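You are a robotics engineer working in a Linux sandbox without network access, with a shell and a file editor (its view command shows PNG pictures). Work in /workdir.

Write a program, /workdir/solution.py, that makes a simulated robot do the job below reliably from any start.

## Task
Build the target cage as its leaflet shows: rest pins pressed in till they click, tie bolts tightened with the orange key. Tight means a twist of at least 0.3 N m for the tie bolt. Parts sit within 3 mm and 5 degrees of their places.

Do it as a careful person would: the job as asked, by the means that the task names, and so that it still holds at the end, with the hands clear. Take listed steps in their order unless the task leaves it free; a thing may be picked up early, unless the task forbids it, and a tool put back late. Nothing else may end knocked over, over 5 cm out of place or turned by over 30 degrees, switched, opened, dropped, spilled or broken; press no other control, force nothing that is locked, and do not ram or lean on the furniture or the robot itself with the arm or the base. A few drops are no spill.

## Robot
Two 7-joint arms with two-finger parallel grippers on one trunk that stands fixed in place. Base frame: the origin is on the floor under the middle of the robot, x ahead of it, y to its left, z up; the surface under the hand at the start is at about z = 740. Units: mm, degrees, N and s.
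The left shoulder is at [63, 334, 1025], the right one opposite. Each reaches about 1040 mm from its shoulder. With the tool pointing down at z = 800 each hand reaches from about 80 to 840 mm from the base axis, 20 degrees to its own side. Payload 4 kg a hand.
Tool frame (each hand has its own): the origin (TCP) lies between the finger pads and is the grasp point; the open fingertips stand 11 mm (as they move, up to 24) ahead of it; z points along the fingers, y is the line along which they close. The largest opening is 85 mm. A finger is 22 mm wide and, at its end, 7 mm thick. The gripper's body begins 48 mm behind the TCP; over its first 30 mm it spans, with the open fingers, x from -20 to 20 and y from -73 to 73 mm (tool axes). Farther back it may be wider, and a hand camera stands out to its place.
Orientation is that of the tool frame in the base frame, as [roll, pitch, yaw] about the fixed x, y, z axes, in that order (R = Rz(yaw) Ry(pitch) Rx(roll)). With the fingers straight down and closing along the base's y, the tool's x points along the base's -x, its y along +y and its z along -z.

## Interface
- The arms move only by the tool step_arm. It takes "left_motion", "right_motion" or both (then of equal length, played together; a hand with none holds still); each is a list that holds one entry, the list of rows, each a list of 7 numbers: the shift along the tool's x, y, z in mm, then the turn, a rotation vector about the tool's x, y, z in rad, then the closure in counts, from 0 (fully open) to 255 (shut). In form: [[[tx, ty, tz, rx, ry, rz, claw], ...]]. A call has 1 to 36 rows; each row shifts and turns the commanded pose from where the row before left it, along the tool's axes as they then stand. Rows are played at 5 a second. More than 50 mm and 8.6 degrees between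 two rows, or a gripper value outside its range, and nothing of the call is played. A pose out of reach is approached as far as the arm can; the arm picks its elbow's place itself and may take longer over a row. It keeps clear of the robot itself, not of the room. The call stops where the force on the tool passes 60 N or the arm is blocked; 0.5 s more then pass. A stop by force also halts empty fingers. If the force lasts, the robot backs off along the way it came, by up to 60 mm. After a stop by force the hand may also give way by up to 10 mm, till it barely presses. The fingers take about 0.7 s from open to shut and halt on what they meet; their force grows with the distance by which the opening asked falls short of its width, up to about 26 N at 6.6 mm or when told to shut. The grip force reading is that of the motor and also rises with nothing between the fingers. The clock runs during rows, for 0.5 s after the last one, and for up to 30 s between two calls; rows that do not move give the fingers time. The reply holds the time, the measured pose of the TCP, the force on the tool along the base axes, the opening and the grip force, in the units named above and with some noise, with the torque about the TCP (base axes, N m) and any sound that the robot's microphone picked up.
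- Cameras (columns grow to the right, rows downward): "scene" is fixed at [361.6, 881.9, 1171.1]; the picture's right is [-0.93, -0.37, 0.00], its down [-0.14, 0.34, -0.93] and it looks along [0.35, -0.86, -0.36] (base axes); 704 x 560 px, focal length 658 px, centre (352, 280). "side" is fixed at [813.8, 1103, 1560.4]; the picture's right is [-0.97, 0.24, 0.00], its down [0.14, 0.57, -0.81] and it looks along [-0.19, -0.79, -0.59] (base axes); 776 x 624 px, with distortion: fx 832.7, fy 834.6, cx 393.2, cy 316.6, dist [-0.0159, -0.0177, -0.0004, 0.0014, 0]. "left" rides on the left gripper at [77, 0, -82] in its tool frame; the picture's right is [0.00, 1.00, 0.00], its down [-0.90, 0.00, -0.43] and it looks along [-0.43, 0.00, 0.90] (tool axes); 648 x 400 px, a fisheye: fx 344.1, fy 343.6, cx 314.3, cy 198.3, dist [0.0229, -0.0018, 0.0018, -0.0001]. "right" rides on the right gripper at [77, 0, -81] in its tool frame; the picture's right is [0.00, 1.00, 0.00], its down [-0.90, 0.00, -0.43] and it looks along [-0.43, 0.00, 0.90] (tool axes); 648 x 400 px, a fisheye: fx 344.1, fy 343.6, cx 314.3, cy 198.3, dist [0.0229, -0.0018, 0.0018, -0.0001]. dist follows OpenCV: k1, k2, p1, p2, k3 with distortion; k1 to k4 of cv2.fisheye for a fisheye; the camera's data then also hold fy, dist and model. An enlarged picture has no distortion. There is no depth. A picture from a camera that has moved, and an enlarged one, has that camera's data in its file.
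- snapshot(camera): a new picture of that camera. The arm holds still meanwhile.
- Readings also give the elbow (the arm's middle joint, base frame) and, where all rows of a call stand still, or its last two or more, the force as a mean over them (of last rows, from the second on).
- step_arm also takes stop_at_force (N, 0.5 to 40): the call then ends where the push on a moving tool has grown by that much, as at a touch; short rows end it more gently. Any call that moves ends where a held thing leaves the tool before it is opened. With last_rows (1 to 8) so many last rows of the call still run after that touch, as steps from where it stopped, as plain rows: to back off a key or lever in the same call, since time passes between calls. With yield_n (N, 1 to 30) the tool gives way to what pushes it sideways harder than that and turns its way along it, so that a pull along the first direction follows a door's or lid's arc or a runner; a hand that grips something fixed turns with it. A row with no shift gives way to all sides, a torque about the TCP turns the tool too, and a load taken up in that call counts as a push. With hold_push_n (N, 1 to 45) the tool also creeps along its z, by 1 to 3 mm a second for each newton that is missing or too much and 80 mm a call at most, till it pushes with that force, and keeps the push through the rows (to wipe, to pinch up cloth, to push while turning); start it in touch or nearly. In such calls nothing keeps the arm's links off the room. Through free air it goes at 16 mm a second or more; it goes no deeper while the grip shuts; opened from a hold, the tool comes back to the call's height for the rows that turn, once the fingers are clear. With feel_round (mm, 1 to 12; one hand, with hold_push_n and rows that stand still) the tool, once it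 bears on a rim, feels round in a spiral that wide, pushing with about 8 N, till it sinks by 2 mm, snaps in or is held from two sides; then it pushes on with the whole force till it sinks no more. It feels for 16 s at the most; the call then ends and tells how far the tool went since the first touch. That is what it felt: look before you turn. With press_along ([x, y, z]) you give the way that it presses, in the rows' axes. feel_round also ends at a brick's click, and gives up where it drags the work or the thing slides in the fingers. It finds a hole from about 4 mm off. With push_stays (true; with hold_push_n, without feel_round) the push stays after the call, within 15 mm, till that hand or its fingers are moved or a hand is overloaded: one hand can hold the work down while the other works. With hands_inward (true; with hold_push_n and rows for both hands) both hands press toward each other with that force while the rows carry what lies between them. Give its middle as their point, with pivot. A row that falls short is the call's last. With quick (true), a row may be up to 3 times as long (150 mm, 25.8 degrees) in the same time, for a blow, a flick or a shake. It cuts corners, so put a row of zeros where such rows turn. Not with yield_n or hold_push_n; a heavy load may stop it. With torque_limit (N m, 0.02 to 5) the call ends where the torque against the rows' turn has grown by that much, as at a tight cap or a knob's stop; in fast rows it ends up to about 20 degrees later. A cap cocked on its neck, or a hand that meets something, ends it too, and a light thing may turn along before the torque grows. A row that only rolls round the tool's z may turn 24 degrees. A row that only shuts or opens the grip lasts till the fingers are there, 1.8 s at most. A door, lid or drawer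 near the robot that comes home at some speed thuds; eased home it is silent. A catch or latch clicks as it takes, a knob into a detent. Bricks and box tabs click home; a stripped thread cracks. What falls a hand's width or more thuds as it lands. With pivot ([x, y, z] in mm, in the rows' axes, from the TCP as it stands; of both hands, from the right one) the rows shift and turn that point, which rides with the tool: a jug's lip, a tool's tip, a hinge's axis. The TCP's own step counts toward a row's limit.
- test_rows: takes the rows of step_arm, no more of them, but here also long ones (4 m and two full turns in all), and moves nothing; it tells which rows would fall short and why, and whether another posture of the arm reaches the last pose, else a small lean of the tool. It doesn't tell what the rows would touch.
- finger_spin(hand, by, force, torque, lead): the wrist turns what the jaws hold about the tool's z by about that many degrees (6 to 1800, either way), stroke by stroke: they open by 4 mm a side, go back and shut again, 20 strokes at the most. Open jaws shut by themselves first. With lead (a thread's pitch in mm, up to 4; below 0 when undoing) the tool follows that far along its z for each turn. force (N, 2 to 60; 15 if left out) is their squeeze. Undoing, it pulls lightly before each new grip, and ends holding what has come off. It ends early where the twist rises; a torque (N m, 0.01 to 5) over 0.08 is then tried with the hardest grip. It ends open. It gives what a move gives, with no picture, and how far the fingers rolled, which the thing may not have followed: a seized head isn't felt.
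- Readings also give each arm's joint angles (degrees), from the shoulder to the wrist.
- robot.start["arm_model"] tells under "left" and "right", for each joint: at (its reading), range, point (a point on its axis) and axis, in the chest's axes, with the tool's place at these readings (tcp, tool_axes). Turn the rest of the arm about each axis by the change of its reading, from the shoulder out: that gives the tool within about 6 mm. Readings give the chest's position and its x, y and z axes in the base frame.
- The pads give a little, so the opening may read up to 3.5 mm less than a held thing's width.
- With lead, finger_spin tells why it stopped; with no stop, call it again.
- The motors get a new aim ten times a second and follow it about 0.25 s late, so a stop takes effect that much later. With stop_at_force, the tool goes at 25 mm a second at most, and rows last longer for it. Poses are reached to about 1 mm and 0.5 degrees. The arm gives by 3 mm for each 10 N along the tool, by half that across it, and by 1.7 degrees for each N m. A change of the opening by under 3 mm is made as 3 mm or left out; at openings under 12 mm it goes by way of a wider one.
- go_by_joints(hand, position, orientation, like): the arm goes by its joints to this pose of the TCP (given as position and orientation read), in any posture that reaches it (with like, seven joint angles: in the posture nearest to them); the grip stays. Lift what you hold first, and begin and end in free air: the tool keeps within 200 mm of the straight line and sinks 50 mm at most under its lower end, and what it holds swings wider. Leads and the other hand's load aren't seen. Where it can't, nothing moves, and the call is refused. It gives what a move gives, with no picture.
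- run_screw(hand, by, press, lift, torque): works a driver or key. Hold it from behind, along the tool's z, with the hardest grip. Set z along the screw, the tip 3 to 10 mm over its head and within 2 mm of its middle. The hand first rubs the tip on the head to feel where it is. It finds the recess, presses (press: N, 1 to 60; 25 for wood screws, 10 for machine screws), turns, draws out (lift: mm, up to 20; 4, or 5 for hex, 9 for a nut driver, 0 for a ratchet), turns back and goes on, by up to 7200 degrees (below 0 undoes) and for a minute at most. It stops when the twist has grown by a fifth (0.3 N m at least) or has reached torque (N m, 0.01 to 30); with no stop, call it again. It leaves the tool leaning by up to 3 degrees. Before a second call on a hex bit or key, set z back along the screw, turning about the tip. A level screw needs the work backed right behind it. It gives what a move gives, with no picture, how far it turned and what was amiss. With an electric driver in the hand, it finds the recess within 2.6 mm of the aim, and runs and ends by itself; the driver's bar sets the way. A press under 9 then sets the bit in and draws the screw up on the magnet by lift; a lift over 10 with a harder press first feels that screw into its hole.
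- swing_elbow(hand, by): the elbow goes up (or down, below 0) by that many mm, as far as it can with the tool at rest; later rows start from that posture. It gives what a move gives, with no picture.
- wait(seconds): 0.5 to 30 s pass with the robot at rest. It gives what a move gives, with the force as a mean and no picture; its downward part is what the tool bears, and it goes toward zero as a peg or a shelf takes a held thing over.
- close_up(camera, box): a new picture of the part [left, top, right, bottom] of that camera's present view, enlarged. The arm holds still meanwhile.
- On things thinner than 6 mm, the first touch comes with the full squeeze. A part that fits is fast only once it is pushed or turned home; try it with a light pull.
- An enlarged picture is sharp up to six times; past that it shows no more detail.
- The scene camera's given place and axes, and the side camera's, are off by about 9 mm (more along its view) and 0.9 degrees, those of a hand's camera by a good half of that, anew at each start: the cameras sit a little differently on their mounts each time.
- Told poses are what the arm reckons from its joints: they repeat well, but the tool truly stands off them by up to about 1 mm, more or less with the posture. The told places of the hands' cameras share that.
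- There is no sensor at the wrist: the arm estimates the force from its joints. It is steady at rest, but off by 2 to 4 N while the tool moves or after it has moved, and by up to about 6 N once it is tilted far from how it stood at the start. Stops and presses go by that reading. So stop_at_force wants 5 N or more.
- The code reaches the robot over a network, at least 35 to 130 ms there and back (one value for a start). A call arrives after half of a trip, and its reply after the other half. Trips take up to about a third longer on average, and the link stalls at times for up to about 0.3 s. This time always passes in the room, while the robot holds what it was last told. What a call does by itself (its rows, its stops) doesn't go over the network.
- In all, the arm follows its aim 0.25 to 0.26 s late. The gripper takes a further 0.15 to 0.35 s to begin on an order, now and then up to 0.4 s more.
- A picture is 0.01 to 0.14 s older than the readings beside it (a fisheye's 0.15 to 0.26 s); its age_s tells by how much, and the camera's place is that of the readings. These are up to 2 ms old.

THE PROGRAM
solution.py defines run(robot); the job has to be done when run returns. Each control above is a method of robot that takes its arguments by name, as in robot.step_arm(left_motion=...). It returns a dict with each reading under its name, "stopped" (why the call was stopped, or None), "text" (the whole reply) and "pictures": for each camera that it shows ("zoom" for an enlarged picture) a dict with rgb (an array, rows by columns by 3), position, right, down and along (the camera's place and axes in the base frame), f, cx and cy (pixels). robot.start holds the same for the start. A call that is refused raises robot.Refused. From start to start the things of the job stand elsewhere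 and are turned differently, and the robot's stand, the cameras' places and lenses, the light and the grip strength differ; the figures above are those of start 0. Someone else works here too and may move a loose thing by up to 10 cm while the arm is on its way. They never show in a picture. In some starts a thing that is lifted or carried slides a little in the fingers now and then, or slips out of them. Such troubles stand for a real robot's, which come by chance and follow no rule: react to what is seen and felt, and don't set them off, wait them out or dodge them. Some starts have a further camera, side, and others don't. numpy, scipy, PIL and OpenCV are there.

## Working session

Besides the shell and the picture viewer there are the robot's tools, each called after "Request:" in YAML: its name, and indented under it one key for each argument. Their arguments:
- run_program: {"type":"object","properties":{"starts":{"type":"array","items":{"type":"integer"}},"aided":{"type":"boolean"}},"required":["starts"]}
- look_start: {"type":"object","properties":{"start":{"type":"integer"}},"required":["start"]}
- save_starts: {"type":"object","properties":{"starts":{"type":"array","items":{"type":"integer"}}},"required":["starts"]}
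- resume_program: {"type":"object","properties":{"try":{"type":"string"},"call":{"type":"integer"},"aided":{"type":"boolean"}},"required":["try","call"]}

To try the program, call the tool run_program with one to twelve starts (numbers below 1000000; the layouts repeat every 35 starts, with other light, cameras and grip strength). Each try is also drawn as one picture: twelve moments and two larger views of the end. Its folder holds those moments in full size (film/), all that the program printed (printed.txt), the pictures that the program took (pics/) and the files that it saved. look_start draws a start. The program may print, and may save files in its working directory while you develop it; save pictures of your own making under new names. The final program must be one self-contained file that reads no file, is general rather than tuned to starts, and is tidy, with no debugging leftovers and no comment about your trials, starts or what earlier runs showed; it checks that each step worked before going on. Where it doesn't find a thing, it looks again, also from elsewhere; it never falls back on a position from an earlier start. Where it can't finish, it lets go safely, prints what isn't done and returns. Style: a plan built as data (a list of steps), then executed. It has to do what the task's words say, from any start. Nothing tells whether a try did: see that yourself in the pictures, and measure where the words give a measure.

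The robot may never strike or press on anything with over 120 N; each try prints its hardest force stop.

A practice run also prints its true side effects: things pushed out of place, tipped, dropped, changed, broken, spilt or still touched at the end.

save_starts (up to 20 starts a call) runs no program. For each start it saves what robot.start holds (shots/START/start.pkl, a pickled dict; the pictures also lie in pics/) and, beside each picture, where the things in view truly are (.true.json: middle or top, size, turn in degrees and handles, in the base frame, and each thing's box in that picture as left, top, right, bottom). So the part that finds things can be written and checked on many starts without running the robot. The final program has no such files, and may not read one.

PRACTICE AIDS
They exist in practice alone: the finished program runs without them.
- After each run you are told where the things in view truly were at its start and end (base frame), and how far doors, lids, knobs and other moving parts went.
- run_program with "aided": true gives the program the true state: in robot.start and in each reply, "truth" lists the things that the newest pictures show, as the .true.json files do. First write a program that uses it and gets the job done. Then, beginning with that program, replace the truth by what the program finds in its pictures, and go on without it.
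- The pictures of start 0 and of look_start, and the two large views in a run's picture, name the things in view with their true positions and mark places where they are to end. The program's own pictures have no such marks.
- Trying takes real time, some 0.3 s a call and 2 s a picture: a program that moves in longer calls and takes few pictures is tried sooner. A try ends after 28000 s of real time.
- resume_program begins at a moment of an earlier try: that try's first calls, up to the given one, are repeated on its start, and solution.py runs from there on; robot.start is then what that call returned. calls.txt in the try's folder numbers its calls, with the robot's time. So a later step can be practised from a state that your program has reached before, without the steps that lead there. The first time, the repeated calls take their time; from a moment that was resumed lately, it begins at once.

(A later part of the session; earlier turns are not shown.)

```bash
cd /workdir; cat src/l_tightening.py src/m_plan.py src/z_debug.py; cat dev/hook.py dev/e9.py dev/b.sh dev/lg.sh dev/ed.py dev/rep.py dev/mock.py
```

```text
# ---------------------------------------------------------------- tightening

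KEY_TIP = np.array([0.0, 0.0, -KEY_LENGTH])
KEY_STRAIN = 0.72       # the most at which an arm can still turn the key plumb
THREAD_PITCH = 1.25


def key_strains(arm, tops):
    """How hard it is for the arm to hold the key plumb on bolt heads at these points."""
    tools = np.array([tool_pose(top + UP * (KEY_LENGTH + 14), azimuth(top - arm.shoulder)) for top in tops.reshape(-1, 3)])
    return arm.strain(tools).reshape(tops.shape[:-1])


def free_shifts(bench):
    """The shifts by which the cage can slide in a straight line without meeting anything or leaving the table."""
    plate = bench.the(PLATE)
    relief, border = bench.relief(bench.family(plate)), ConvexHull(np.vstack(bench.ground)[:, :2]).equations
    lengths = np.arange(15.0, 300, 15)
    shifts = level(np.arange(0.0, 360, 8))[:, None] * lengths[:, None]
    points = carry(plate.pose, PLATE.shape.skin(9.0) * (1, 1, 0)) + shifts[:, :, None]
    heights = np.where(lengths[:, None] < 40, relief.height(points, 0), relief.height(points, 2)).max(-1)
    on_table = ((plate.pose[:3, 3] + shifts)[..., :2] @ border[:, :2].T + border[:, 2]).max(-1) < -30
    return shifts[np.logical_and.accumulate((heights < bench.table + 1) & on_table, axis=1)]


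class Fitter(Builder):
    """Tightens the bolts; for that the cage may have to be slid nearer, and back again."""

    def key_takes(self, arm):
        """Ways for the arm to draw the key from the rack with the fingers plumb."""
        key = self.bench.the(KEY)
        places = [(key.holder, key.local)]
        return list(itertools.islice(moves(self.bench, [(arm, 0.0)], key, places, tilts=[0.0]), 4))

    def key_is_home(self):
        return self.bench.the(KEY).holder is self.bench.the(RACK)

    def stow_key(self):
        key, places = self.bench.the(KEY), free_holes(self.bench, KEY)
        if self.active.load is key:
            return self.put(self.active, places)
        found = self.move_toward([key], places) or self.clear_round(key.pose[None, :3, 3], [key])
        if found is None:
            raise Trouble("there is no way to bring the key to the rack")
        return self.carry_out(*found)

    def slide_cage(self, goal):
        """Takes the cage by a bar and slides it over the table till the plate has this pose."""
        plate = self.bench.the(PLATE)
        start, twist = plate.pose, twist_between(plate.pose, goal)
        count = int(max(distance(start, goal) / 5, np.degrees(abs(twist[5])))) + 2
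        steps = np.array([twisted(start, s * twist) @ inverse(start) for s in np.linspace(0, 1, count)])
        surroundings, options = self.relief(self.bench.family(plate)), []
        for bar in self.bench.all(LONG_BAR) + self.bench.all(SHORT_BAR):
            relief = self.relief([bar])
            for hold, take, _ in ways_to_take(bar.kind, bar.pose):
                tools = steps[np.linspace(0, count - 1, 7).astype(int)] @ take
                room = room_cost(relief, take, hold.grip.width, TAKE_PLAY) + 3 * hold.grip.cost + 2 * (bar.kind is SHORT_BAR)
                if np.isfinite(room) and surroundings.gap(place_points(tools, hand_points(40)), 1).min() > 0:
                    options += [Move(cost + room + posture_costs(arm, tools, 50).max(), arm, bar, hold, take, None, tools[-1])
                                for arm, cost in self.arm_costs()]
        for move in sorted((move for move in options if np.isfinite(move.cost)), key=lambda move: move.cost)[:30]:
            arm, hover = move.arm, hover_over(move.thing.kind, move.thing.pose, move.take)
            self.call_on(arm)
            way = self.way_to(arm, hover, move.hold.grip.width + TAKE_PLAY)
            if way and not self.is_bad(move) and arm.can_follow([*way, *(steps[::6] @ move.take), raised(move.put, 50)]):
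                break
        else:
            raise Trouble("there is no way to slide the cage")
        if DEBUG: DEBUG("slide", arm.name, move.thing.kind.name, move.hold.grip.point, move.hold.tilt, move.cost, twist[:2])
        if self.grasp(move):
            bar, before, arm.load = move.thing, arm.tool, None
            arm.glide([arm.aim]) if arm.play(list(steps @ arm.aim), stop_at_force=PUSH_LIMIT) else None
            if DEBUG: DEBUG("slid", arm.force, arm.reading["stopped"], twist_between(arm.aim, arm.tool) * (1, 1, 1, 57.3, 57.3, 57.3))
            moved = arm.tool @ inverse(before) @ start
            plate.pose, arm.load = upright((*moved[:2, 3], start[2, 3]), yaw_of(moved)), bar
            self.focus = plate.pose[:3, 3]
            self.let_go(arm)
            view = arm.look()
            check_fixture(self.bench, plate, [view])
            self.study(arm, around(bar.kind, bar.pose), plate, None)

    def bring_near(self, bolt, arms):
        """Slides the cage to where one of the arms reaches this bolt, and as many of the other slack ones as may be."""
        plate, shifts = self.bench.the(PLATE), free_shifts(self.bench)
        tops = np.array([other.pose[:3, 3] for other in [bolt, *self.bench.all(BOLT)] if not other.tight])
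        strains = np.array([key_strains(arm, tops + shifts[:, None]) for arm in arms]).reshape(-1, len(tops))
        costs = np.sum(5 * (strains > KEY_STRAIN - 0.08), 1) + 3 * np.minimum(strains, 1).max(1) ** 2
        costs = np.where(strains[:, 0] < KEY_STRAIN - 0.03, costs + np.tile(np.linalg.norm(shifts, axis=1), len(arms)) / 80, np.inf)
        if not np.isfinite(costs).any():
            raise Trouble("the cage can't be slid to where the key reaches its bolts")
        self.slide_cage(shifted(plate.pose, shifts[np.argmin(costs) % len(shifts)]))

    def cage_is_home(self):
        return not differ(self.bench.the(PLATE).pose, self.home, 15, 8)

    def slide_cage_home(self):
        plate, shifts = self.bench.the(PLATE), free_shifts(self.bench)
        way = (self.home[:3, 3] - plate.pose[:3, 3]) * (1, 1, 0)
        misses = np.linalg.norm(shifts - way, axis=1)
        if len(shifts) and misses.min() > 22 < np.linalg.norm(way):
            way = shifts[np.argmin(misses)]
        self.slide_cage(upright(plate.pose[:3, 3] + way, yaw_of(self.home)))

    def is_tight(self, seat):
        bolt = self.bench.occupant(self.bench.the(PLATE), seat)
        return bolt is not None and bolt.tight

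    def tighten(self, seat):
        """One more move toward having the bolt in this seat tight."""
        bolt, key = self.bench.occupant(self.bench.the(PLATE), seat), self.bench.the(KEY)
        top = bolt.pose[None, :3, 3]
        if self.active.load is key and key_strains(self.active, top)[0] < KEY_STRAIN:
            return self.turn_key(self.active, bolt)
        if not self.key_is_home():
            return self.stow_key()
        takes = {arm: ways for arm in self.usable if (ways := self.key_takes(arm))}
        slack = np.array([other.pose[:3, 3] for other in self.bench.all(BOLT) if not other.tight])
        for arm in sorted(takes, key=lambda arm: np.minimum(key_strains(arm, slack), 2).sum()):
            if key_strains(arm, top)[0] < KEY_STRAIN - 0.02 and (move := next(filter(self.can_do, takes[arm]), None)):
                return self.take(move)
        return self.bring_near(bolt, list(takes))

    def set_key(self, arm, bolt):
        """Brings the key's tip just over the bolt's head. False if the key sits askew in the fingers."""
        def over(top, height):
            tool = tool_pose((0, 0, 0), azimuth(top - arm.shoulder))
            return shifted(tool, top + UP * height - carry(tool @ arm.held, KEY_TIP))

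        self.focus = bolt.pose[:3, 3]
        sight = over(self.focus, 14)
        if distance(sight, arm.aim) < 25:
            arm.rise(max(0.0, sight[2, 3] - arm.aim[2, 3]))
            arm.glide(between(arm.aim, sight, 45, 8, arm.heading(arm.aim, present=True), arm.heading(sight)))
        else:
            self.go(arm, sight)
        points = np.vstack([around(KEY, arm.tool @ arm.held), self.focus + 20 * level(np.arange(0.0, 360, 45))])
        views, seen = self.study(arm, points, bolt.holder, bolt)
        fit = fit_shape(BOLT.shape, seen @ bolt.local, views[:1], spread(1.5, 0.7, 0.5, 5), 3.0, self.bench.screens([bolt]))
        if DEBUG: DEBUG("bolt", fit.merit, fit.count, fit.pose[:3, 3] - (seen @ bolt.local)[:3, 3], "tip", carry(arm.held, KEY_TIP), off_plumb(arm.held))
        if np.linalg.norm(carry(arm.held, KEY_TIP)[:2]) > 4 or off_plumb(arm.held) > 4:
            return False
        arm.glide(between(arm.aim, over((fit.pose if fit.merit > 0.5 else seen @ bolt.local)[:3, 3], 5)))
        return True

    def turn_key(self, arm, bolt):
        if not self.set_key(arm, bolt):
            return self.stow_key()
        reply = arm.take_reading(self.robot.run_screw(hand=arm.name, by=1500, press=10, lift=5, torque=0.45), 1.0)
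        if DEBUG: DEBUG("screw", reply["text"].replace("\n", " | "))
        if not arm.holds():
            raise Trouble("the key has left the fingers")
        sunk = reply.get("turned", 0) / 360 * THREAD_PITCH
        bolt.local = raised(bolt.local, -min(sunk, bolt.local[2, 3] - BOLT_SEATS[0][2, 3] + BOLT_TRAVEL))
        if reply["stopped"] and "no recess" not in reply["stopped"]:
            if DEBUG: DEBUG("ck")
            bolt.tight = True
        arm.rise(12, 4)


# ---------------------------------------------------------------- the plan

@dataclass
class Step:
    title: str
    is_done: callable
    advance: callable       # one move toward being done
    moves_left: int = 16
    troubles_left: int = 5


def make_plan(fitter):
    """The leaflet's steps in their order; within each, the seats that are farthest from the robot come first."""
    def far_first(seats):
        return enumerate(sorted(seats, key=lambda seat: -np.linalg.norm((fitter.home @ seat)[:2, 3])), 1)

    bind = functools.partial
    plan = [Step(f"leaflet step {number}: {kind.name} {k} of {len(seats)}", bind(fitter.is_seated, kind, seat),
                 bind(fitter.install, kind, seat))
            for number, (kind, seats) in enumerate(CAGE, 2) for k, seat in far_first(seats)]
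    plan += [Step(f"tighten tie bolt {k} of 4", bind(fitter.is_tight, seat), bind(fitter.tighten, seat))
             for k, seat in far_first(BOLT_SEATS)]
    return plan + [Step("put the key back", fitter.key_is_home, fitter.stow_key),
                   Step("slide the cage back", fitter.cage_is_home, fitter.slide_cage_home)]


def execute(fitter, plan):
    """Always works on the first step that is not done, so that what comes undone is done again."""
    while step := next((step for step in plan if not step.is_done()), None):
        if not step.moves_left or not step.troubles_left:
            raise Trouble(f"{step.title} fails again and again")
        step.moves_left -= 1
        if DEBUG: DEBUG("step", step.title, fitter)
        try:
            step.advance()
        except Trouble as trouble:
            print(f"{step.title}: {trouble}")
            if DEBUG: DEBUG("trouble", trouble)
            step.troubles_left -= 1
            fitter.free_hand(fitter.active)
            fitter.look_again(fitter.focus)


def run(robot):
    fitter, plan = Fitter(robot), None
    try:
        fitter.survey()
        plan = make_plan(fitter)
        execute(fitter, plan)
    except Trouble as trouble:
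        print(f"Giving up: {trouble}")
    fitter.withdraw()

DEBUG = None

import pickle as _pk, time as _tm, io as _io
_T0=_tm.time()
def _f(a,n=1): return np.round(np.asarray(a,float),n).tolist()
_LOG=open('log.txt','w') if 'OFFLINE' not in globals() else None
_ST=dict(calls=0,t=0,views=[])
def say(*a,loud=False):
    s=f'[{_tm.time()-_T0:4.0f}|{_tm.process_time():4.0f}|t{_ST["t"]:.0f}|c{_ST["calls"]}|v{len(_ST["views"])-1}] '+' '.join(str(x) for x in a)
    if _LOG: _LOG.write(s+'\n'); _LOG.flush()
    if loud or not _LOG: print(s,flush=True)
_B=[]
def _dbg(k,*a):
    if k=='seat':
        arm,c,T,d=a; say('seat',arm.name,_f(c[:3,3]),_f(np.degrees(twist_between(np.eye(4),c)[3:]),2),'plate',_f(T[:3,3]),_f(yaw_of(T)),_f(lean(T),2),'off',_f(arm.offset),_f(d))
    elif k=='sight': a[0].merit<.9 and say('sight %.2f'%a[0].merit,a[0].count,_f(a[0].pose[:3,3]))
    elif k=='step': _ST['b']=None; _B[:]=[a[1]]; dump(a[1],f'ck{_ST["calls"]}.pkl'); say('STEP',a[0])
    elif k=='ck': dump(_B[0],f'ck{_ST["calls"]}.pkl'); say('CK')
    elif k=='check' and a[2]>.7: pass
    elif k=='trouble':
        say('TROUBLE',a[0]); _B.append(1)
        _ST['troubles']=_ST.get('troubles',0)+1
        if _ST['troubles']>MAXT: raise Trouble('dev stop')
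    elif isinstance(k,str):
        if len(a)>2 and isinstance(a[-2],Shape):
            sh,T=a[-2:]; a=a[:-2]; n=len(_ST['views'])-1
            if k!='holder': _ST.setdefault('fits',[]).append((n-(k=='inspect' and _ST.get('two',0)==n),k,a[0],T))
            else: _ST['two']=n; _ST.setdefault('fits',[]).append((n,k,(a[0],[(x.name,l) for x,l in _B[0].bench.contents(_B[0].bench.the(_KINDS[a[0]]))]),T))
            c=carry(T,(sh.hull.max(0)+sh.hull.min(0))/2 if k!='holder' else (0,0,-7)); tr=[t for t in _ST.get('truth',[]) if np.linalg.norm(t['centre']-c)<25]
            if tr:
                t=min(tr,key=lambda t:np.linalg.norm(t['centre']-c)); a=(*a,'| err',_f(c-t['centre']),t['yaw'],t['tilt'])
        say(k,*[_f(x,2) if isinstance(x,(np.ndarray,float,np.floating)) else x for x in a])
DEBUG=_dbg
_look=Arm.look
def look(self,points=None):
    v=_look(self,points); _ST['views'].append((self.name,v.pose,v.screens[0][1],self.opening,_ST['calls'])); return v
Arm.look=look
_review=review
def review(bench,views,outward,thorough):
    _review(bench,views,outward,thorough); say('review',len(views),thorough,{k.name:bench.missing(k) for k in (RACK,LEAFLET,STAND,*PARTS) if bench.missing(k)})
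_KINDS={k.name:k for k in (PLATE,RACK,STAND,LEAFLET,UNSEEN,*PARTS)}
class _Spy:
    def __init__(s,r): s._r=r; s.start=r.start; s.Refused=r.Refused
    def __getattr__(s,n):
        f=getattr(s._r,n)
        def g(*a,**k):
            _ST['calls']+=1; r=f(*a,**k); _ST['t']=r.get('t',_ST['t'])
            if r.get('truth'): _ST['truth']=r['truth']['things'] if isinstance(r['truth'],dict) else r['truth']
            if r.get('heard') or (r.get('stopped') and 'stop_at_force' not in k): say('  !',n,r.get('heard'),r.get('stopped'))
            if n=='test_rows' and 'every row is in reach' not in r['text']: say('  test_rows:',r['text'][:130].replace('\n',' | '))
            return r
        return g
class _P(_pk.Pickler):
    def persistent_id(s,o):
        if isinstance(o,Kind): return ('kind',o.name)
        if isinstance(o,_Spy): return ('robot',)
        if isinstance(o,View): return ('view',{k:v for k,v in o.__dict__.items() if k in('pose','focal','centre','lens','size')})
        if isinstance(o,Thing) : return ('thing',id(o),o.__dict__) if id(o) not in s.seen and not s.seen.add(id(o)) else ('thing',id(o),None)
        if isinstance(o,(Arm,Bench)): return ('obj',type(o).__name__,id(o),o.__dict__ if id(o) not in s.seen and not s.seen.add(id(o)) else None)
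def dump(b,name):
    for a in b.arms: a.reading={k:v for k,v in a.reading.items() if k!='pictures'}
    with open(name,'wb') as f: p=_P(f); p.seen=set(); p.dump((b.__dict__,_ST))
def restore(name,robot,cls):
    objs={}
    class U(_pk.Unpickler):
        def persistent_load(s,i):
            if i[0]=='kind': return _KINDS[i[1]]
            if i[0]=='robot': return robot
            if i[0]=='view': v=View.__new__(View); v.__dict__.update(i[1]); v.screens=[]; return v
            c,k,d=(Thing,i[1],i[2]) if i[0]=='thing' else (globals()[i[1]],i[2],i[3])
            o=objs.setdefault(k,c.__new__(c))
            if d is not None: o.__dict__.update(d)
            return o
    d,st=U(open(name,'rb')).load(); b=cls.__new__(cls); b.__dict__.update(d); _ST.update(st); return b
def run(robot):
    robot=_Spy(robot)
    b=restore(RESUME,robot,Fitter) if RESUME else Fitter(robot)
    if RESUME: _ST['troubles']=0
    try:
        if not RESUME: b.survey()
        execute(b,make_plan(b))
        b.withdraw()
    except Trouble as t: say('GIVE UP',t,loud=True)
    finally: dump(b,'bench.pkl'); say('end',loud=True)
RESUME=None
MAXT=3
#!/bin/bash
cd /workdir; cat src/*.py dev/hook.py dev/$1.py > solution.py
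if [ -n "$2" ]; then sed -i "s#^RESUME=None#RESUME='/workdir/runs/$2'#" solution.py; fi
python3 -c "
OFFLINE=1
exec(open('solution.py').read())"; python3 -m pyflakes solution.py 2>/dev/null | head
#!/bin/bash
# lg.sh RUN from to  (robot seconds)
cut -c1-230 runs/$1/log.txt | grep -v test_rows | sed 's/^\[ *[0-9]*| *[0-9]*|/[/; s/, / /g; s/leaflet step //' | awk -v a=${2:-0} -v b=${3:-99999} '{t=substr($1,3)+0; if(t>=a&&t<=b)print}'
def sub(f,a,b,n=1):
    f='/workdir/src/'+f if '/' not in f else f
    s=open(f).read(); assert s.count(a)>=1,(f,a); open(f,'w').write(s.replace(a,b) if n==0 else s.replace(a,b,n))
def cut(f,a,b,new):
    f='/workdir/src/'+f if '/' not in f else f
    s=open(f).read(); i=s.index(a); j=s.index(b,i) if b else len(s); open(f,'w').write(s[:i]+new+s[j:])
from tools import *
import lay
OFFLINE=1
load(globals(),'zz'); exec(open('/workdir/dev/hook.py').read())
import json,types,time
from PIL import Image
def pic(f):
    d=json.load(open(f[:-4]+'.json')); d['rgb']=np.array(Image.open(f).convert('RGB')); return d
class Run:
    def __init__(s,d,name='bench.pkl'):
        s.d=sorted(glob.glob(f'/workdir/runs/{d}'+('' if 'start' in d else '*')))[0]; s.n=int(s.d.split('start')[1])
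        s.L=restore(s.d+'/'+name,None,Fitter); s.b=s.L.bench; s.arms={a.name:a for a in s.L.arms}
        st=[f for f in (s.d+'/bench.pkl',) if os.path.exists(f)]
        if st and name!='bench.pkl': restore(st[0],None,Lookout)
        s.views=list(_ST['views'])
        fs=[f for f in sorted(glob.glob(s.d+'/pics/*.png'),key=lambda f:int(os.path.basename(f).split('_')[0])) if not os.path.basename(f).startswith('000')]
        s.files=[None]*(len(s.views)-len(fs))+fs
    def view(s,k):
        name,cam,tool,op,c=s.views[k]; p=pic(s.files[k]); v=View(p,cam,[(hand_shape(round(op)),tool)]); v.rgb=p['rgb']; v.tool=tool; v.arm=s.arms[name]; return v
    def show(s,ks,cols=2,scale=1,out='/workdir/v/a.png',more=(),things=True):
        ims=[]
        for k in ks:
            v=s.view(k); im=np.ascontiguousarray(v.rgb[...,::-1])
            for t in s.b.things*things:
                if t.kind is not UNSEEN: im=overlay(v,[t.body],s.b.screens([t]),im=im)
            if more: im=overlay(v,more,im=im)
            cv2.putText(im,str(k),(5,25),0,.8,(255,0,255),2); ims.append(im)
        mont(ims,out,cols,scale)
    def table(s):
        for t in s.b.things: print('%-10s'%t.kind.name,t.pose[:3,3].round(1),'yaw %.0f lean %.0f'%(yaw_of(t.pose),lean(t.pose)),t.holder.kind.name if t.holder else '')
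"""Planner mock: no vision, no physics."""
from rep import *
import rep
def truth_bench(n):
    b=Bench(); T=lay.things(n); return b,T
```

```bash
cd /workdir; cat src/c_vision.py src/g_search.py
```

```text
# ---------------------------------------------------------------- pictures, and fitting shapes to them

def told_pose(picture):
    u, _, v = np.linalg.svd(np.array([picture["right"], picture["down"], picture["along"]]).T)
    return pose(picture["position"], u @ v)


class View:
    """A picture, the pose of its camera (axes: right, down, along) and the (shape, pose) pairs that block its sight."""

    def __init__(self, picture, camera=None, screens=()):
        self.pose = told_pose(picture) if camera is None else camera
        self.screens = list(screens)
        self.focal = np.array([picture["f"], picture.get("fy", picture["f"])])
        self.centre = np.array([picture["cx"], picture["cy"]])
        self.lens = picture["dist"] if picture.get("model") == "fisheye" else None
        self.size = np.array(picture["rgb"].shape[1::-1])
        red, green, blue = cv2.split(cv2.GaussianBlur(picture["rgb"].astype(np.float32), (0, 0), 0.7))
        self.channels = [(red + green + blue) / 3, 200 * (red - blue) / (red + blue + 40)]

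    def cues(self):
        """From 0 to 1 in each pixel: how much darker, and how much warmer in colour, it is than its surroundings."""
        window = np.ones((int(0.2 * self.focal[0]),) * 2, np.uint8)
        grey, warm = self.channels
        ground = cv2.blur(cv2.morphologyEx(grey, cv2.MORPH_CLOSE, window), (9, 9))
        return [np.clip((0.75 - grey / (ground + 1)) / 0.25, 0, 1), np.clip((warm - np.median(warm) - 20) / 40, 0, 1)]

    def silhouettes(self):
        return [150 - 50 * self.cues[GREY], 50 * self.cues[WARM]]

    def open_pixels(self, screens=()):
        """1 where none of the screens is in the picture."""
        mask = np.ones(self.size[::-1], np.float32)
        for shape, T in self.screens + list(screens):
            for corners in shape.corners:
                points = carry(T, corners)
                if (carry(inverse(self.pose), points)[:, 2] > 5).all():
                    outline = cv2.convexHull(self.project(points).round().astype(np.int32))
                    cv2.fillConvexPoly(mask, outline, 0.0)
        return cv2.erode(mask, np.ones((5, 5), np.uint8))

    @property
    def eye(self):
        return self.pose[:3, 3]

    def project(self, points):
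        q = carry(inverse(self.pose), points)
        if self.lens is None:
            return self.centre + self.focal * q[..., :2] / np.maximum(q[..., 2:], 1e-3)
        angle = np.arctan2(np.linalg.norm(q[..., :2], axis=-1), q[..., 2])
        bent = angle * np.polyval(np.r_[self.lens[::-1], 1], angle ** 2)
        return self.centre + self.focal * unit(q[..., :2]) * bent[..., None]

    def rays(self, pixels):
        flat = (np.asarray(pixels, float) - self.centre) / self.focal
        if self.lens is None:
            return unit(np.concatenate([flat, np.ones_like(flat[..., :1])], -1)) @ self.pose[:3, :3].T
        angle = bent = np.linalg.norm(flat, axis=-1, keepdims=True)
        for _ in range(5):
            angle = bent / np.polyval(np.r_[self.lens[::-1], 1], angle ** 2)
        return np.concatenate([unit(flat) * np.sin(angle), np.cos(angle)], -1) @ self.pose[:3, :3].T

    def on_level(self, pixels, z):
        rays = self.rays(pixels)
        return self.eye + rays * (z - self.eye[2]) / np.minimum(rays[..., 2:], -1e-3)

    def inside(self, pixels, margin=0.0):
        return np.all((pixels >= margin) & (pixels <= self.size - 1 - margin), -1)


def sample(image, pixels):
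    pixels = np.asarray(pixels, np.float32)
    flat = pixels.reshape(-1, 2)
    padded = np.pad(flat, ((0, -len(flat) % 1024), (0, 0))).reshape(-1, 1024, 2)
    values = cv2.remap(image, padded, None, cv2.INTER_LINEAR, borderMode=cv2.BORDER_REPLICATE)
    return values.reshape(-1, *image.shape[2:])[:len(flat)].reshape(pixels.shape[:-1] + image.shape[2:])


def passes_near(shape, T, eye, points, margin):
    """For each solid and each point: whether the line of sight comes within margin of the ball around the solid."""
    lengths, middles = np.linalg.norm(points - eye, axis=1), carry(T, shape.middles) - eye
    ahead = middles @ ((points - eye) / lengths[:, None]).T
    nearest = np.clip(ahead, 0, lengths)
    return np.sum(middles ** 2, 1)[:, None] - 2 * ahead * nearest + nearest ** 2 < (shape.radii[:, None] + margin) ** 2


def hidden(shape, T, eye, points, margin):
    """Which points the shape, grown by margin, hides from the eye; a solid that houses the eye hides nothing."""
    result = np.zeros(len(points), bool)
    start, steps = carry(inverse(T), eye), (points - eye) @ T[:3, :3]
    lengths = np.linalg.norm(steps, axis=1)
    for planes, near in zip(shape.solids, passes_near(shape, T, eye, points, 3)):
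        near = np.flatnonzero(near & ~result)
        depth = margin - planes[:, 3] - planes[:, :3] @ start
        if len(near) and depth.min() < 0:
            rate = steps[near] @ planes[:, :3].T
            cut = depth / np.where(np.abs(rate) < 1e-9, 1e-9, rate)
            enter = np.where(rate < -1e-9, cut, 0).max(1)
            leave = np.where(rate < -1e-9, 1, cut).min(1)
            result[near] = enter < np.minimum(leave, 1 - max(margin, 0) * 3 / lengths[near])
    return result


def visible_edges(shape, T, view, screens):
    """Indices of the shape's edge points that the view should show."""
    sight = unit(carry(inverse(T), view.eye) - shape.point)
    facing_1, facing_2 = np.sum(sight * shape.face_1, 1), np.sum(sight * shape.face_2, 1)
    grazing = np.clip(1.5 * distance(view.pose, T) / view.focal[0], 0.12, 0.25)
    shown = np.where(shape.outline_only, facing_1 * facing_2 < 0, np.maximum(facing_1, facing_2) > grazing)
    index = np.flatnonzero(shown & (np.abs(np.sum(sight * shape.tangent, 1)) < 0.97))
    points = carry(T, shape.point[index])
    keep = view.inside(view.project(points), 4)
    index, points = index[keep], points[keep]
    covered = hidden(shape, T, view.eye, points + 1.5 * unit(view.eye - points), -0.12)
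    for other, place in screens:
        covered |= hidden(other, place, view.eye, points, 0.5)
    return index[~covered]


INDEPENDENT_POINTS = 40


@dataclass
class Matches:
    """Edge points found in a picture: each has to lie in a plane through the camera."""
    index: np.ndarray
    normal: np.ndarray
    found: np.ndarray
    eye: np.ndarray
    pixel: float


def match_edges(shape, T, view, index, reach, rough=False):
    points = carry(T, shape.point[index])
    pixels = view.project(points)
    along = unit(view.project(points + 0.1 * shape.tangent[index] @ T[:3, :3].T) - pixels)
    across = along[:, ::-1] * [1, -1]
    outward = view.project(points + 0.1 * shape.outward[index] @ T[:3, :3].T) - pixels
    across *= np.where(np.sum(across * outward, 1) < 0, -1, 1)[:, None]
    pixel = float(np.median(np.linalg.norm(points - view.eye, axis=1)) / view.focal[0])
    width = int(np.ceil(reach / pixel)) + 1
    offsets = np.arange(-width - 2, width + 3)
    grid = pixels[:, None, None] + offsets[:, None, None] * across[:, None, None] + \
        np.array([-1.0, 0, 1])[:, None] * along[:, None, None]
    warm = shape.channel[index][:, None] == WARM
    images = view.silhouettes if rough else view.channels
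    profile = np.where(warm, *(sample(images[c], grid).mean(2) for c in (WARM, GREY)))
    slope = (profile[:, 2:] - profile[:, :-2]) / 2
    tone = shape.tone[index][:, None]
    slope = np.where(tone == EITHER, np.abs(slope), slope * tone)
    peak = slope[:, 1:-1]
    contrast = peak / np.where(warm, 150, profile[:, 2:-2] + 50)
    valid = (peak >= slope[:, :-2]) & (peak > slope[:, 2:]) & (contrast > 0.022)
    merit = valid * np.sqrt(np.clip(contrast, 0, 0.25)) * np.exp(-0.7 * (offsets[2:-2] / width) ** 2)
    best, rows = merit.argmax(1), np.arange(len(index))
    before, at, after = (slope[rows, best + k] for k in range(3))
    offset = offsets[2:-2][best] + 0.5 * (before - after) / np.minimum(before - 2 * at + after, -1e-6)
    spot = pixels + across * np.clip(offset, -width - 1, width + 1)[:, None]
    normal = unit(np.cross(view.rays(spot), view.rays(spot + along)))
    normal *= np.sign(np.sum(normal * (view.rays(spot + across) - view.rays(spot)), 1))[:, None]
    return Matches(index, normal, merit[rows, best] > 0, view.eye, pixel)


def misfit(shape, T, matches):
    """The edge points' distances from their planes, and how these change with a twist of T."""
    points = carry(T, shape.point[matches.index])
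    rates = np.c_[matches.normal, np.cross(points - T[:3, 3], matches.normal)]
    return np.sum(matches.normal * (points - matches.eye), 1), rates


@dataclass
class Fit:
    pose: np.ndarray
    support: float = 0.0
    mark_support: float = 0.0
    count: int = 0
    information: np.ndarray = field(default_factory=lambda: np.zeros((6, 6)))

    @property
    def merit(self):
        """From 0 to 1: how well the pictures bear the pose out."""
        return (2 * self.support + self.mark_support) / 3 * min(1.0, self.count / 40)

    def weight(self):
        """By which to rank fits to the same pictures."""
        return self.merit * self.count


def known_to(shifts, turns, axes=np.eye(3)):
    """The information matrix of a pose that is known to these mm along, and degrees about, the given axes."""
    frame = np.kron(np.eye(2), axes)
    return frame @ np.diag(1 / np.r_[shifts, np.radians(turns)] ** 2) @ frame.T


def spread(side, height, tilt, spin):
    return known_to((side, side, height), (tilt, tilt, spin))


def fit_shape(shape, guess, views, prior, reach, screens=(), rough=False):
    """Moves the shape till its edges lie on the pictures' edges; prior ties it to the guess.

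    A rough fit heeds only the outline of what is dark or warm, and so finds its way from farther off.
    """
    T, result = guess, Fit(guess)
    finest = max(3.0 if rough else shape.play, 1.2 * np.mean([np.linalg.norm(v.eye - T[:3, 3]) / v.focal[0] for v in views]))
    rounds = max(1, int(np.ceil(np.log(max(reach / finest, 1)) / np.log(1.6))))
    outline = carry(T, shape.point[::max(1, len(shape.point) // 80)])
    blocking = [[body for body in [*screens, *view.screens] if passes_near(*body, view.eye, outline, 15).any()] for view in views]
    for width in np.r_[[reach] * (1 + rough), np.geomspace(max(reach, finest), finest, rounds + 1)]:
        indices = [visible_edges(shape, T, view, bodies) for view, bodies in zip(views, blocking)]
        if rough:
            indices = [index[shape.outline_only[index] * shape.tone[index] != 0] for index in indices]
        found = [match_edges(shape, T, view, index, width, rough) for view, index in zip(views, indices) if len(index) > 5]
        if not found:
            return Fit(guess)
        for _ in range(3):
            errors, rates = (np.concatenate(a) for a in zip(*(misfit(shape, T, m) for m in found)))
            weights = np.concatenate([m.found * np.where(shape.tone[m.index] == EITHER, 0.4, 1.0) for m in found])
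            weights = weights / (1 + (errors / (0.4 * width)) ** 2) ** 2 / max(width, finest) ** 2
            weights *= min(1.0, INDEPENDENT_POINTS * len(found) / len(weights))
            information = rates.T @ (rates * weights[:, None])
            pull = rates.T @ (errors * weights) + prior @ twist_between(guess, T)
            T = twisted(T, -np.linalg.solve(information + prior, pull))
        good = np.concatenate([m.found for m in found]) & (np.abs(errors) < finest)
        marks = np.concatenate([shape.group[m.index] >= MARKS for m in found])
        result = Fit(T, good.mean(), good[marks].mean() if marks.sum() > 8 else good.mean(), int(good.sum()), information)
    return result


def fit_apart(shape, guess, views, prior, reach, screens):
    """As fit_shape, but view by view, since no two views agree to a hair; the results are then joined."""
    fits = [fit_shape(shape, guess, [view], prior, reach, screens) for view in views]
    doubt, information, pull = np.linalg.inv(spread(0.8, 0.8, 0.5, 0.5)), np.zeros((6, 6)), np.zeros(6)
    for fit in fits:
        trust = np.linalg.inv(np.eye(6) + fit.information @ doubt) * fit.merit ** 2
        information += trust @ fit.information
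        pull += trust @ (fit.information + prior) @ twist_between(guess, fit.pose)
    shares = [fit.count / max(fit.support, 0.01) + 1e-6 for fit in fits]
    support, marks = np.average([(fit.support, fit.mark_support) for fit in fits], 0, shares)
    return Fit(twisted(guess, np.linalg.solve(information + prior, pull)), support, marks, sum(fit.count for fit in fits))


def seat_camera(sightings, mounting):
    """From (view, fit) pairs of one level thing, and the information on the camera's mounting that there is so far:

    the camera's true pose in its supposed frame, the new information, the thing's pose, and how ill each pair agrees.
    """
    thing = first = sightings[-1][1].pose
    correction, prior = np.zeros(6), spread(30, 30, 0.3, 10)
    for _ in range(3):
        normal, discords = np.zeros((12, 12)), []
        normal[:6, :6], normal[6:, 6:] = prior, mounting
        pull = np.r_[prior @ twist_between(thing, aligned(first, UP)), -mounting @ correction]
        for view, fit in sightings:
            camera = view.pose @ twisted(np.eye(4), correction)
            seen = camera @ inverse(view.pose) @ fit.pose
            axes, lever, error = camera[:3, :3], seen[:3, 3] - camera[:3, 3], twist_between(thing, seen)
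            rates = np.c_[np.eye(6), -np.block([[axes, np.cross(axes.T, lever).T], [np.zeros((3, 3)), axes]])]
            doubt = np.linalg.inv(fit.information + spread(50, 50, 9, 9)) + np.linalg.inv(spread(0.4, 0.4, 0.1, 0.1))
            normal += rates.T @ np.linalg.solve(doubt, rates)
            pull += rates.T @ np.linalg.solve(doubt, error)
            discords.append(np.sqrt(error @ np.linalg.solve(doubt, error)))
        step = np.linalg.solve(normal, pull)
        thing, correction = twisted(thing, step[:6]), correction + step[6:]
    return twisted(np.eye(4), correction), np.linalg.inv(np.linalg.inv(normal)[6:, 6:]), thing, discords


class Chart:
    """The bench from above, put together from several views: what is dark or warm at each height."""

    def __init__(self, views, frame, halves, screens=(), cell=2.5):
        """It reaches by halves along the x and y of frame."""
        steps = np.meshgrid(*(np.arange(-half, half + 1, cell) for half in halves), [0.0])
        self.cell, self.yaw, self.grid = cell, yaw_of(frame), carry(frame, np.concatenate(steps, -1))[..., :2]
        self.views = [(view, view.open_pixels(screens)) for view in views]
        self.layers = {}

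    def layer(self, channel, z):
        """The cue where nearly all the views that show a spot agree on it."""
        if (channel, z) not in self.layers:
            size = self.grid.shape[:2]
            points = np.dstack([self.grid, np.full(size, z)])[::4, ::4]
            spots = np.moveaxis(np.indices(size)[::-1], 0, -1).astype(np.float32) / 4
            total, weights = np.zeros((2, *size), np.float32)
            for view, mask in self.views:
                coarse = np.dstack([view.project(points), 1e5 / np.sum((points - view.eye) ** 2, -1)]).astype(np.float32)
                fine = cv2.remap(coarse, spots, None, cv2.INTER_LINEAR, borderMode=cv2.BORDER_REPLICATE)
                cue, seen = (cv2.remap(image, fine[..., 0], fine[..., 1], cv2.INTER_LINEAR) for image in (view.cues[channel], mask))
                weight = seen * (1.3 - cue) * fine[..., 2]
                total, weights = total + weight * cue, weights + weight
            self.layers[channel, z] = total / np.maximum(weights, 1e-9)
        return self.layers[channel, z]

    def pattern(self, signs):
        """For level cuts through the (channel, shape, pose) signs: weights for a cue's mean inside less that just outside."""
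        half = int(max(np.linalg.norm(carry(T, sign.hull)[:, :2], axis=1).max() for _, sign, T in signs) / self.cell) + 5
        spots = np.moveaxis(np.mgrid[-half:half + 1, -half:half + 1][::-1], 0, -1) * self.cell
        cuts = {}
        for channel, sign, T in signs:
            heights = carry(T, sign.hull)[:, 2]
            for z in np.linspace(heights.min(), heights.max(), 2 * int(np.clip(np.ptp(heights) / 14, 1, 3)) + 1)[1::2]:
                points = carry(inverse(T), np.dstack([spots, np.full(spots.shape[:2], z)]))
                inside = np.any([(points @ planes[:, :3].T + planes[:, 3]).max(-1) < 0 for planes in sign.solids], 0)
                cuts[channel, 2 * round(z / 2)] = inside | cuts.get((channel, 2 * round(z / 2)), False)
        for (channel, z), inside in cuts.items():
            if inside.any():
                weights = inside / inside.sum()
                for axis, way in itertools.product((0, 1), (1, -1)):
                    beside = (np.roll(inside, 2 * way, axis) | np.roll(inside, 3 * way, axis)) & ~(inside | np.roll(inside, way, axis))
                    weights = weights - beside / beside.sum() / 4
                yield channel, z, weights.astype(np.float32)

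    def peaks(self, signs, yaws, count):
        """The best (score, shift and turn on the bench) for signs that are given as they stand over the origin."""
        pattern = list(self.pattern(signs))
        best = np.full(self.grid.shape[:2], -1.0, np.float32)
        best_yaw = np.zeros_like(best)
        for yaw in yaws:
            score = 0
            for channel, z, weights in pattern:
                turning = cv2.getRotationMatrix2D((len(weights) // 2,) * 2, float(self.yaw - yaw), 1)
                score += cv2.filter2D(self.layer(channel, z), -1, cv2.warpAffine(weights, turning, weights.shape)) / len(pattern)
            best_yaw[score > best] = yaw
            best = np.maximum(best, score)
        found = []
        for _ in range(count):
            row, column = np.unravel_index(best.argmax(), best.shape)
            found.append((float(best[row, column]), upright((*self.grid[row, column], 0), best_yaw[row, column])))
            cv2.circle(best, (int(column), int(row)), 6, -1.0, -1)
        return found


# ---------------------------------------------------------------- finding things in pictures

SURE = 0.66
WORK_AREA = (330, 480)


def middle_of(kind, T):
    return carry(T, kind.shape.hull.mean(0))


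def best_views(views, kind, T, screens):
    """The views that show the thing, the clearest first."""
    points = carry(T, kind.shape.point[::max(1, len(kind.shape.point) // 30)]) + UP
    clearness = []
    for view in views:
        shown = view.inside(view.project(points), 5)
        for body in [*screens, *view.screens] if shown.any() else ():
            shown &= ~hidden(*body, view.eye, points, 0)
        clearness.append((shown.mean() > 0.3) * shown.mean() ** 2 * view.focal[0] / np.linalg.norm(points[0] - view.eye))
    return [views[k] for k in np.argsort(clearness)[::-1] if clearness[k]]


def recognise(kind, guesses, views, screens, prior, reach, shape=None):
    """The best fit from any of the guesses: tried on two views, finished on three."""
    views, shape = best_views(views, kind, guesses[0], screens)[:3], shape or kind.shape
    if not views:
        return Fit(guesses[0])
    fits = [fit_apart(shape, guess, views[:2], prior, reach, screens) for guess in guesses]
    most = max(fit.count for fit in fits) + 1
    best = max(fits, key=lambda fit: fit.merit + 0.4 * fit.count / most)
    return best if best.merit < 0.5 or len(views) < 2 else fit_apart(shape, best.pose, views, prior, 2.5, screens)


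def make_out(kind, guess, views, screens, thorough):
    """The fit of a part that is about a finger's width from the guess, and may be turned or lean."""
    clear = best_views(views, kind, guess, screens)[:4]
    sights = np.array([view.eye - guess[:3, 3] for view in clear])
    if not clear or angle_between(sights, sights[0]).max() < 12:
        return Fit(guess)

    def refined(T):
        return recognise(kind, [T @ double for double in kind.doubles], clear, screens, spread(3, 3, 5, 10), 3.0)

    rough = fit_shape(kind.shape, guess, clear, spread(8, 5, 10, 20), 10.0, screens, rough=True)
    fit = refined(rough.pose) if rough.support > 0.5 else Fit(guess)
    if thorough and fit.merit < SURE:
        starts = [shifted(guess, 10 * level(angle)) for angle in np.arange(0.0, 360, 60)]
        starts += [guess @ tip for axis in "xy" for tip in turns(axis, (-22, 22), kind.signs[0][1].hull.mean(0))]
        near = max((fit_shape(kind.shape, T, clear[:2], spread(8, 4, 12, 15), 8.0, screens) for T in starts), key=Fit.weight)
        fit = refined(near.pose) if near.support > 0.4 else fit
    return fit


def assembly(kind, contents):
    """One shape for a thing and the (kind, pose) pairs that sit in it."""
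    shape = Shape(play=0.9).add(kind.shape, np.eye(4))
    for other, local in contents:
        shape.add(other.shape, local)
    return shape.done()


def find_fixture(bench, kind, views, frame, halves, yaws, contents=(), slack=1.0):
    """Where a thing that lies flat on the table is; None if the views don't show it. slack widens all doubts."""
    base = pose((0, 0, bench.table - kind.shape.hull[:, 2].min()))
    signs = [(channel, sign, base @ local) for k, local in [(kind, np.eye(4)), *contents] for channel, sign in k.signs]
    screens = bench.screens(without=bench.family(bench.the(kind)))
    chart = Chart(views, frame, halves, [body for body in screens if body[0] is not LEAFLET.shape], 3.0)
    prior = spread(8, 2 * slack, 0.3 * slack, 5)
    for _, T in chart.peaks(signs, yaws, 3):
        guesses = [T @ base @ turn("z", angle) for angle in (0, -3, 3)]
        fit = recognise(kind, guesses, views, screens, prior, 6.0, assembly(kind, contents))
        if fit.merit > 0.6:
            return upright((*fit.pose[:2, 3], base[2, 3]), yaw_of(fit.pose))
    return None


def overlaps(kind, T, things):
    """Whether the core of a part at T lies inside one of the things."""
    core = carry(T, 0.6 * kind.shape.corners[0] + 0.4 * kind.shape.middles[0])
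    core = np.vstack([core, core.mean(0)])
    return any(np.mean((carry(inverse(thing.pose), core) @ planes[:, :3].T + planes[:, 3]).max(1) < 0) > 0.2
               for thing in things for planes in thing.kind.shape.solids)


def find_parts(bench, kind, views, frame, halves, thorough):
    """Adds parts of this kind that the views show and the bench lacks; thorough also tries odd places and attitudes."""
    chart = Chart(views, frame, halves, [thing.body for thing in bench.parts() + bench.all(RACK) * (not thorough)])
    bars = {round(thing.pose[2, 3] + BAR_HEIGHT / 2 - bench.table) for thing in bench.cage() if thing.kind is LONG_BAR}
    levels = (0, PLATE_THICKNESS, RACK_THICKNESS, *bars) if thorough else (0,)
    trials = [(attitude, z) for attitude in kind.attitudes for z in levels]
    trials += [(attitude, 0) for attitude in kind.odd_attitudes if thorough]
    candidates = []
    for attitude, z in trials:
        rest = kind.resting(attitude, bench.table + z)
        radius = max(np.linalg.norm(carry(rest, sign.hull)[:, :2], axis=1).max() for _, sign in kind.signs)
        yaws = np.arange(0, 360 if lean(attitude) % 90 or kind is BOLT else 180, 400 / radius)
        signs = [(channel, sign, rest) for channel, sign in kind.signs]
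        candidates += [(score, T @ rest) for score, T in chart.peaks(signs, yaws, 10 + 2 * bench.missing(kind))]
    failures = 0
    for score, T in sorted(candidates, key=lambda candidate: -candidate[0]):
        if not bench.missing(kind) or score < 0.15 or failures > 40:
            break
        if overlaps(kind, T, bench.parts() + bench.all(LEAFLET)):
            continue
        fit = make_out(kind, T, views, bench.screens(), thorough)
        if DEBUG: DEBUG(kind, score, T, fit)
        sunk = bench.table - carry(fit.pose, kind.shape.hull)[:, 2].min()
        if fit.merit > SURE and sunk < 4 and not overlaps(kind, fit.pose, bench.things):
            bench.add(kind, standing(fit.pose))
        else:
            failures += 1


def find_in_holes(bench, holder, views):
    """Adds the missing parts that sit in the holder."""
    for kind, local in holder.kind.holes:
        T = holder.pose @ local
        if bench.missing(kind) and not overlaps(kind, T, bench.parts()):
            guesses = [T @ turn("z", angle) for angle in (range(0, 180, 30) if kind in (POST, KEY) else [0])]
            fit = recognise(kind, guesses, views, bench.screens(), spread(2, 1.5, 2, 15), 3.0)
            if DEBUG: DEBUG(kind, 0, T, fit)
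            if fit.merit > SURE - (0.05 if holder.kind is PLATE else 0.15) and distance(fit.pose, T) < 8 and abs(fit.pose[2, 3] - T[2, 3]) < 4.5:
                bench.add(kind, local if kind is PIN else inverse(holder.pose) @ fit.pose, holder)


def standing(T):
    """T made plumb, if it nearly is."""
    return aligned(T, UP * np.sign(T[2, 2])) if off_plumb(T) < 5 else T


def rests_on(upper, lower):
    """Whether one part of the cage is stacked over the other."""
    low, high = (carry(thing.local, thing.kind.shape.hull) for thing in (lower, upper))
    return high[:, 2].max() > low[:, 2].max() + 5 and np.all(low.min(0)[:2] < high.max(0)[:2]) and \
        np.all(high.min(0)[:2] < low.max(0)[:2])


def check_fixture(bench, thing, views):
    """Follows a fixture that was moved; False if the views should show it and don't."""
    kind, contents = thing.kind, bench.contents(thing)
    screens = bench.screens(without=bench.family(thing))
    if len(best_views(views, kind, thing.pose, screens)) < min(2, len(views)):
        return True
    fit = recognise(kind, [thing.pose], views, screens, spread(3, 1, 0.2, 2), 4.0, assembly(kind, contents))
    found = upright((*fit.pose[:2, 3], thing.pose[2, 3]), yaw_of(fit.pose))
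    if fit.merit < 0.6:
        found = find_fixture(bench, kind, views, thing.pose, (280, 280), yaw_of(thing.pose) + np.arange(-45, 46, 3), contents)
    if found is not None:
        thing.pose = found
    return found is not None


def review(bench, views, frame, thorough):
    """Brings the bench up to date with the views: follows what was moved, forgets what is gone, adds what is missing."""
    for kind, heading in ((PLATE, 0), (RACK, 0), (LEAFLET, -90), (STAND, 0)):
        if bench.the(kind):
            check_fixture(bench, bench.the(kind), views)
            continue
        yaws = yaw_of(frame) + heading + (np.arange(-180, 180, 3) if thorough else np.arange(-42, 43, 3))
        T = find_fixture(bench, kind, views, frame, WORK_AREA, yaws, kind.holes if kind is RACK else ())
        if T is not None:
            bench.add(kind, T)
    confirmed = []
    for thing in sorted(bench.parts(), key=lambda thing: -thing.pose[2, 3]):
        screens = bench.screens([thing])
        covered = thing.seated and (thing.kind is PIN or any(rests_on(other, thing) for other in confirmed))
        if not covered and len(best_views(views, thing.kind, thing.pose, screens)) > 1:
            fit = recognise(thing.kind, [thing.pose], views, screens, spread(2, 1.5, 2, 8), 3.0)
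            if DEBUG: DEBUG("check", thing.kind.name, thing.pose[:3, 3], fit.merit, distance(fit.pose, thing.pose))
            if fit.merit < SURE - 0.12 or distance(fit.pose, thing.pose) > 5:
                bench.things.remove(thing)
                continue
        confirmed += [thing] * thing.seated
    for holder in bench.all(RACK) + bench.all(STAND) + bench.all(PLATE):
        find_in_holes(bench, holder, views)
    for kind, care in itertools.product(PARTS, (False, True)[:1 + thorough]):
        if bench.missing(kind):
            find_parts(bench, kind, views, frame, WORK_AREA, care)
```

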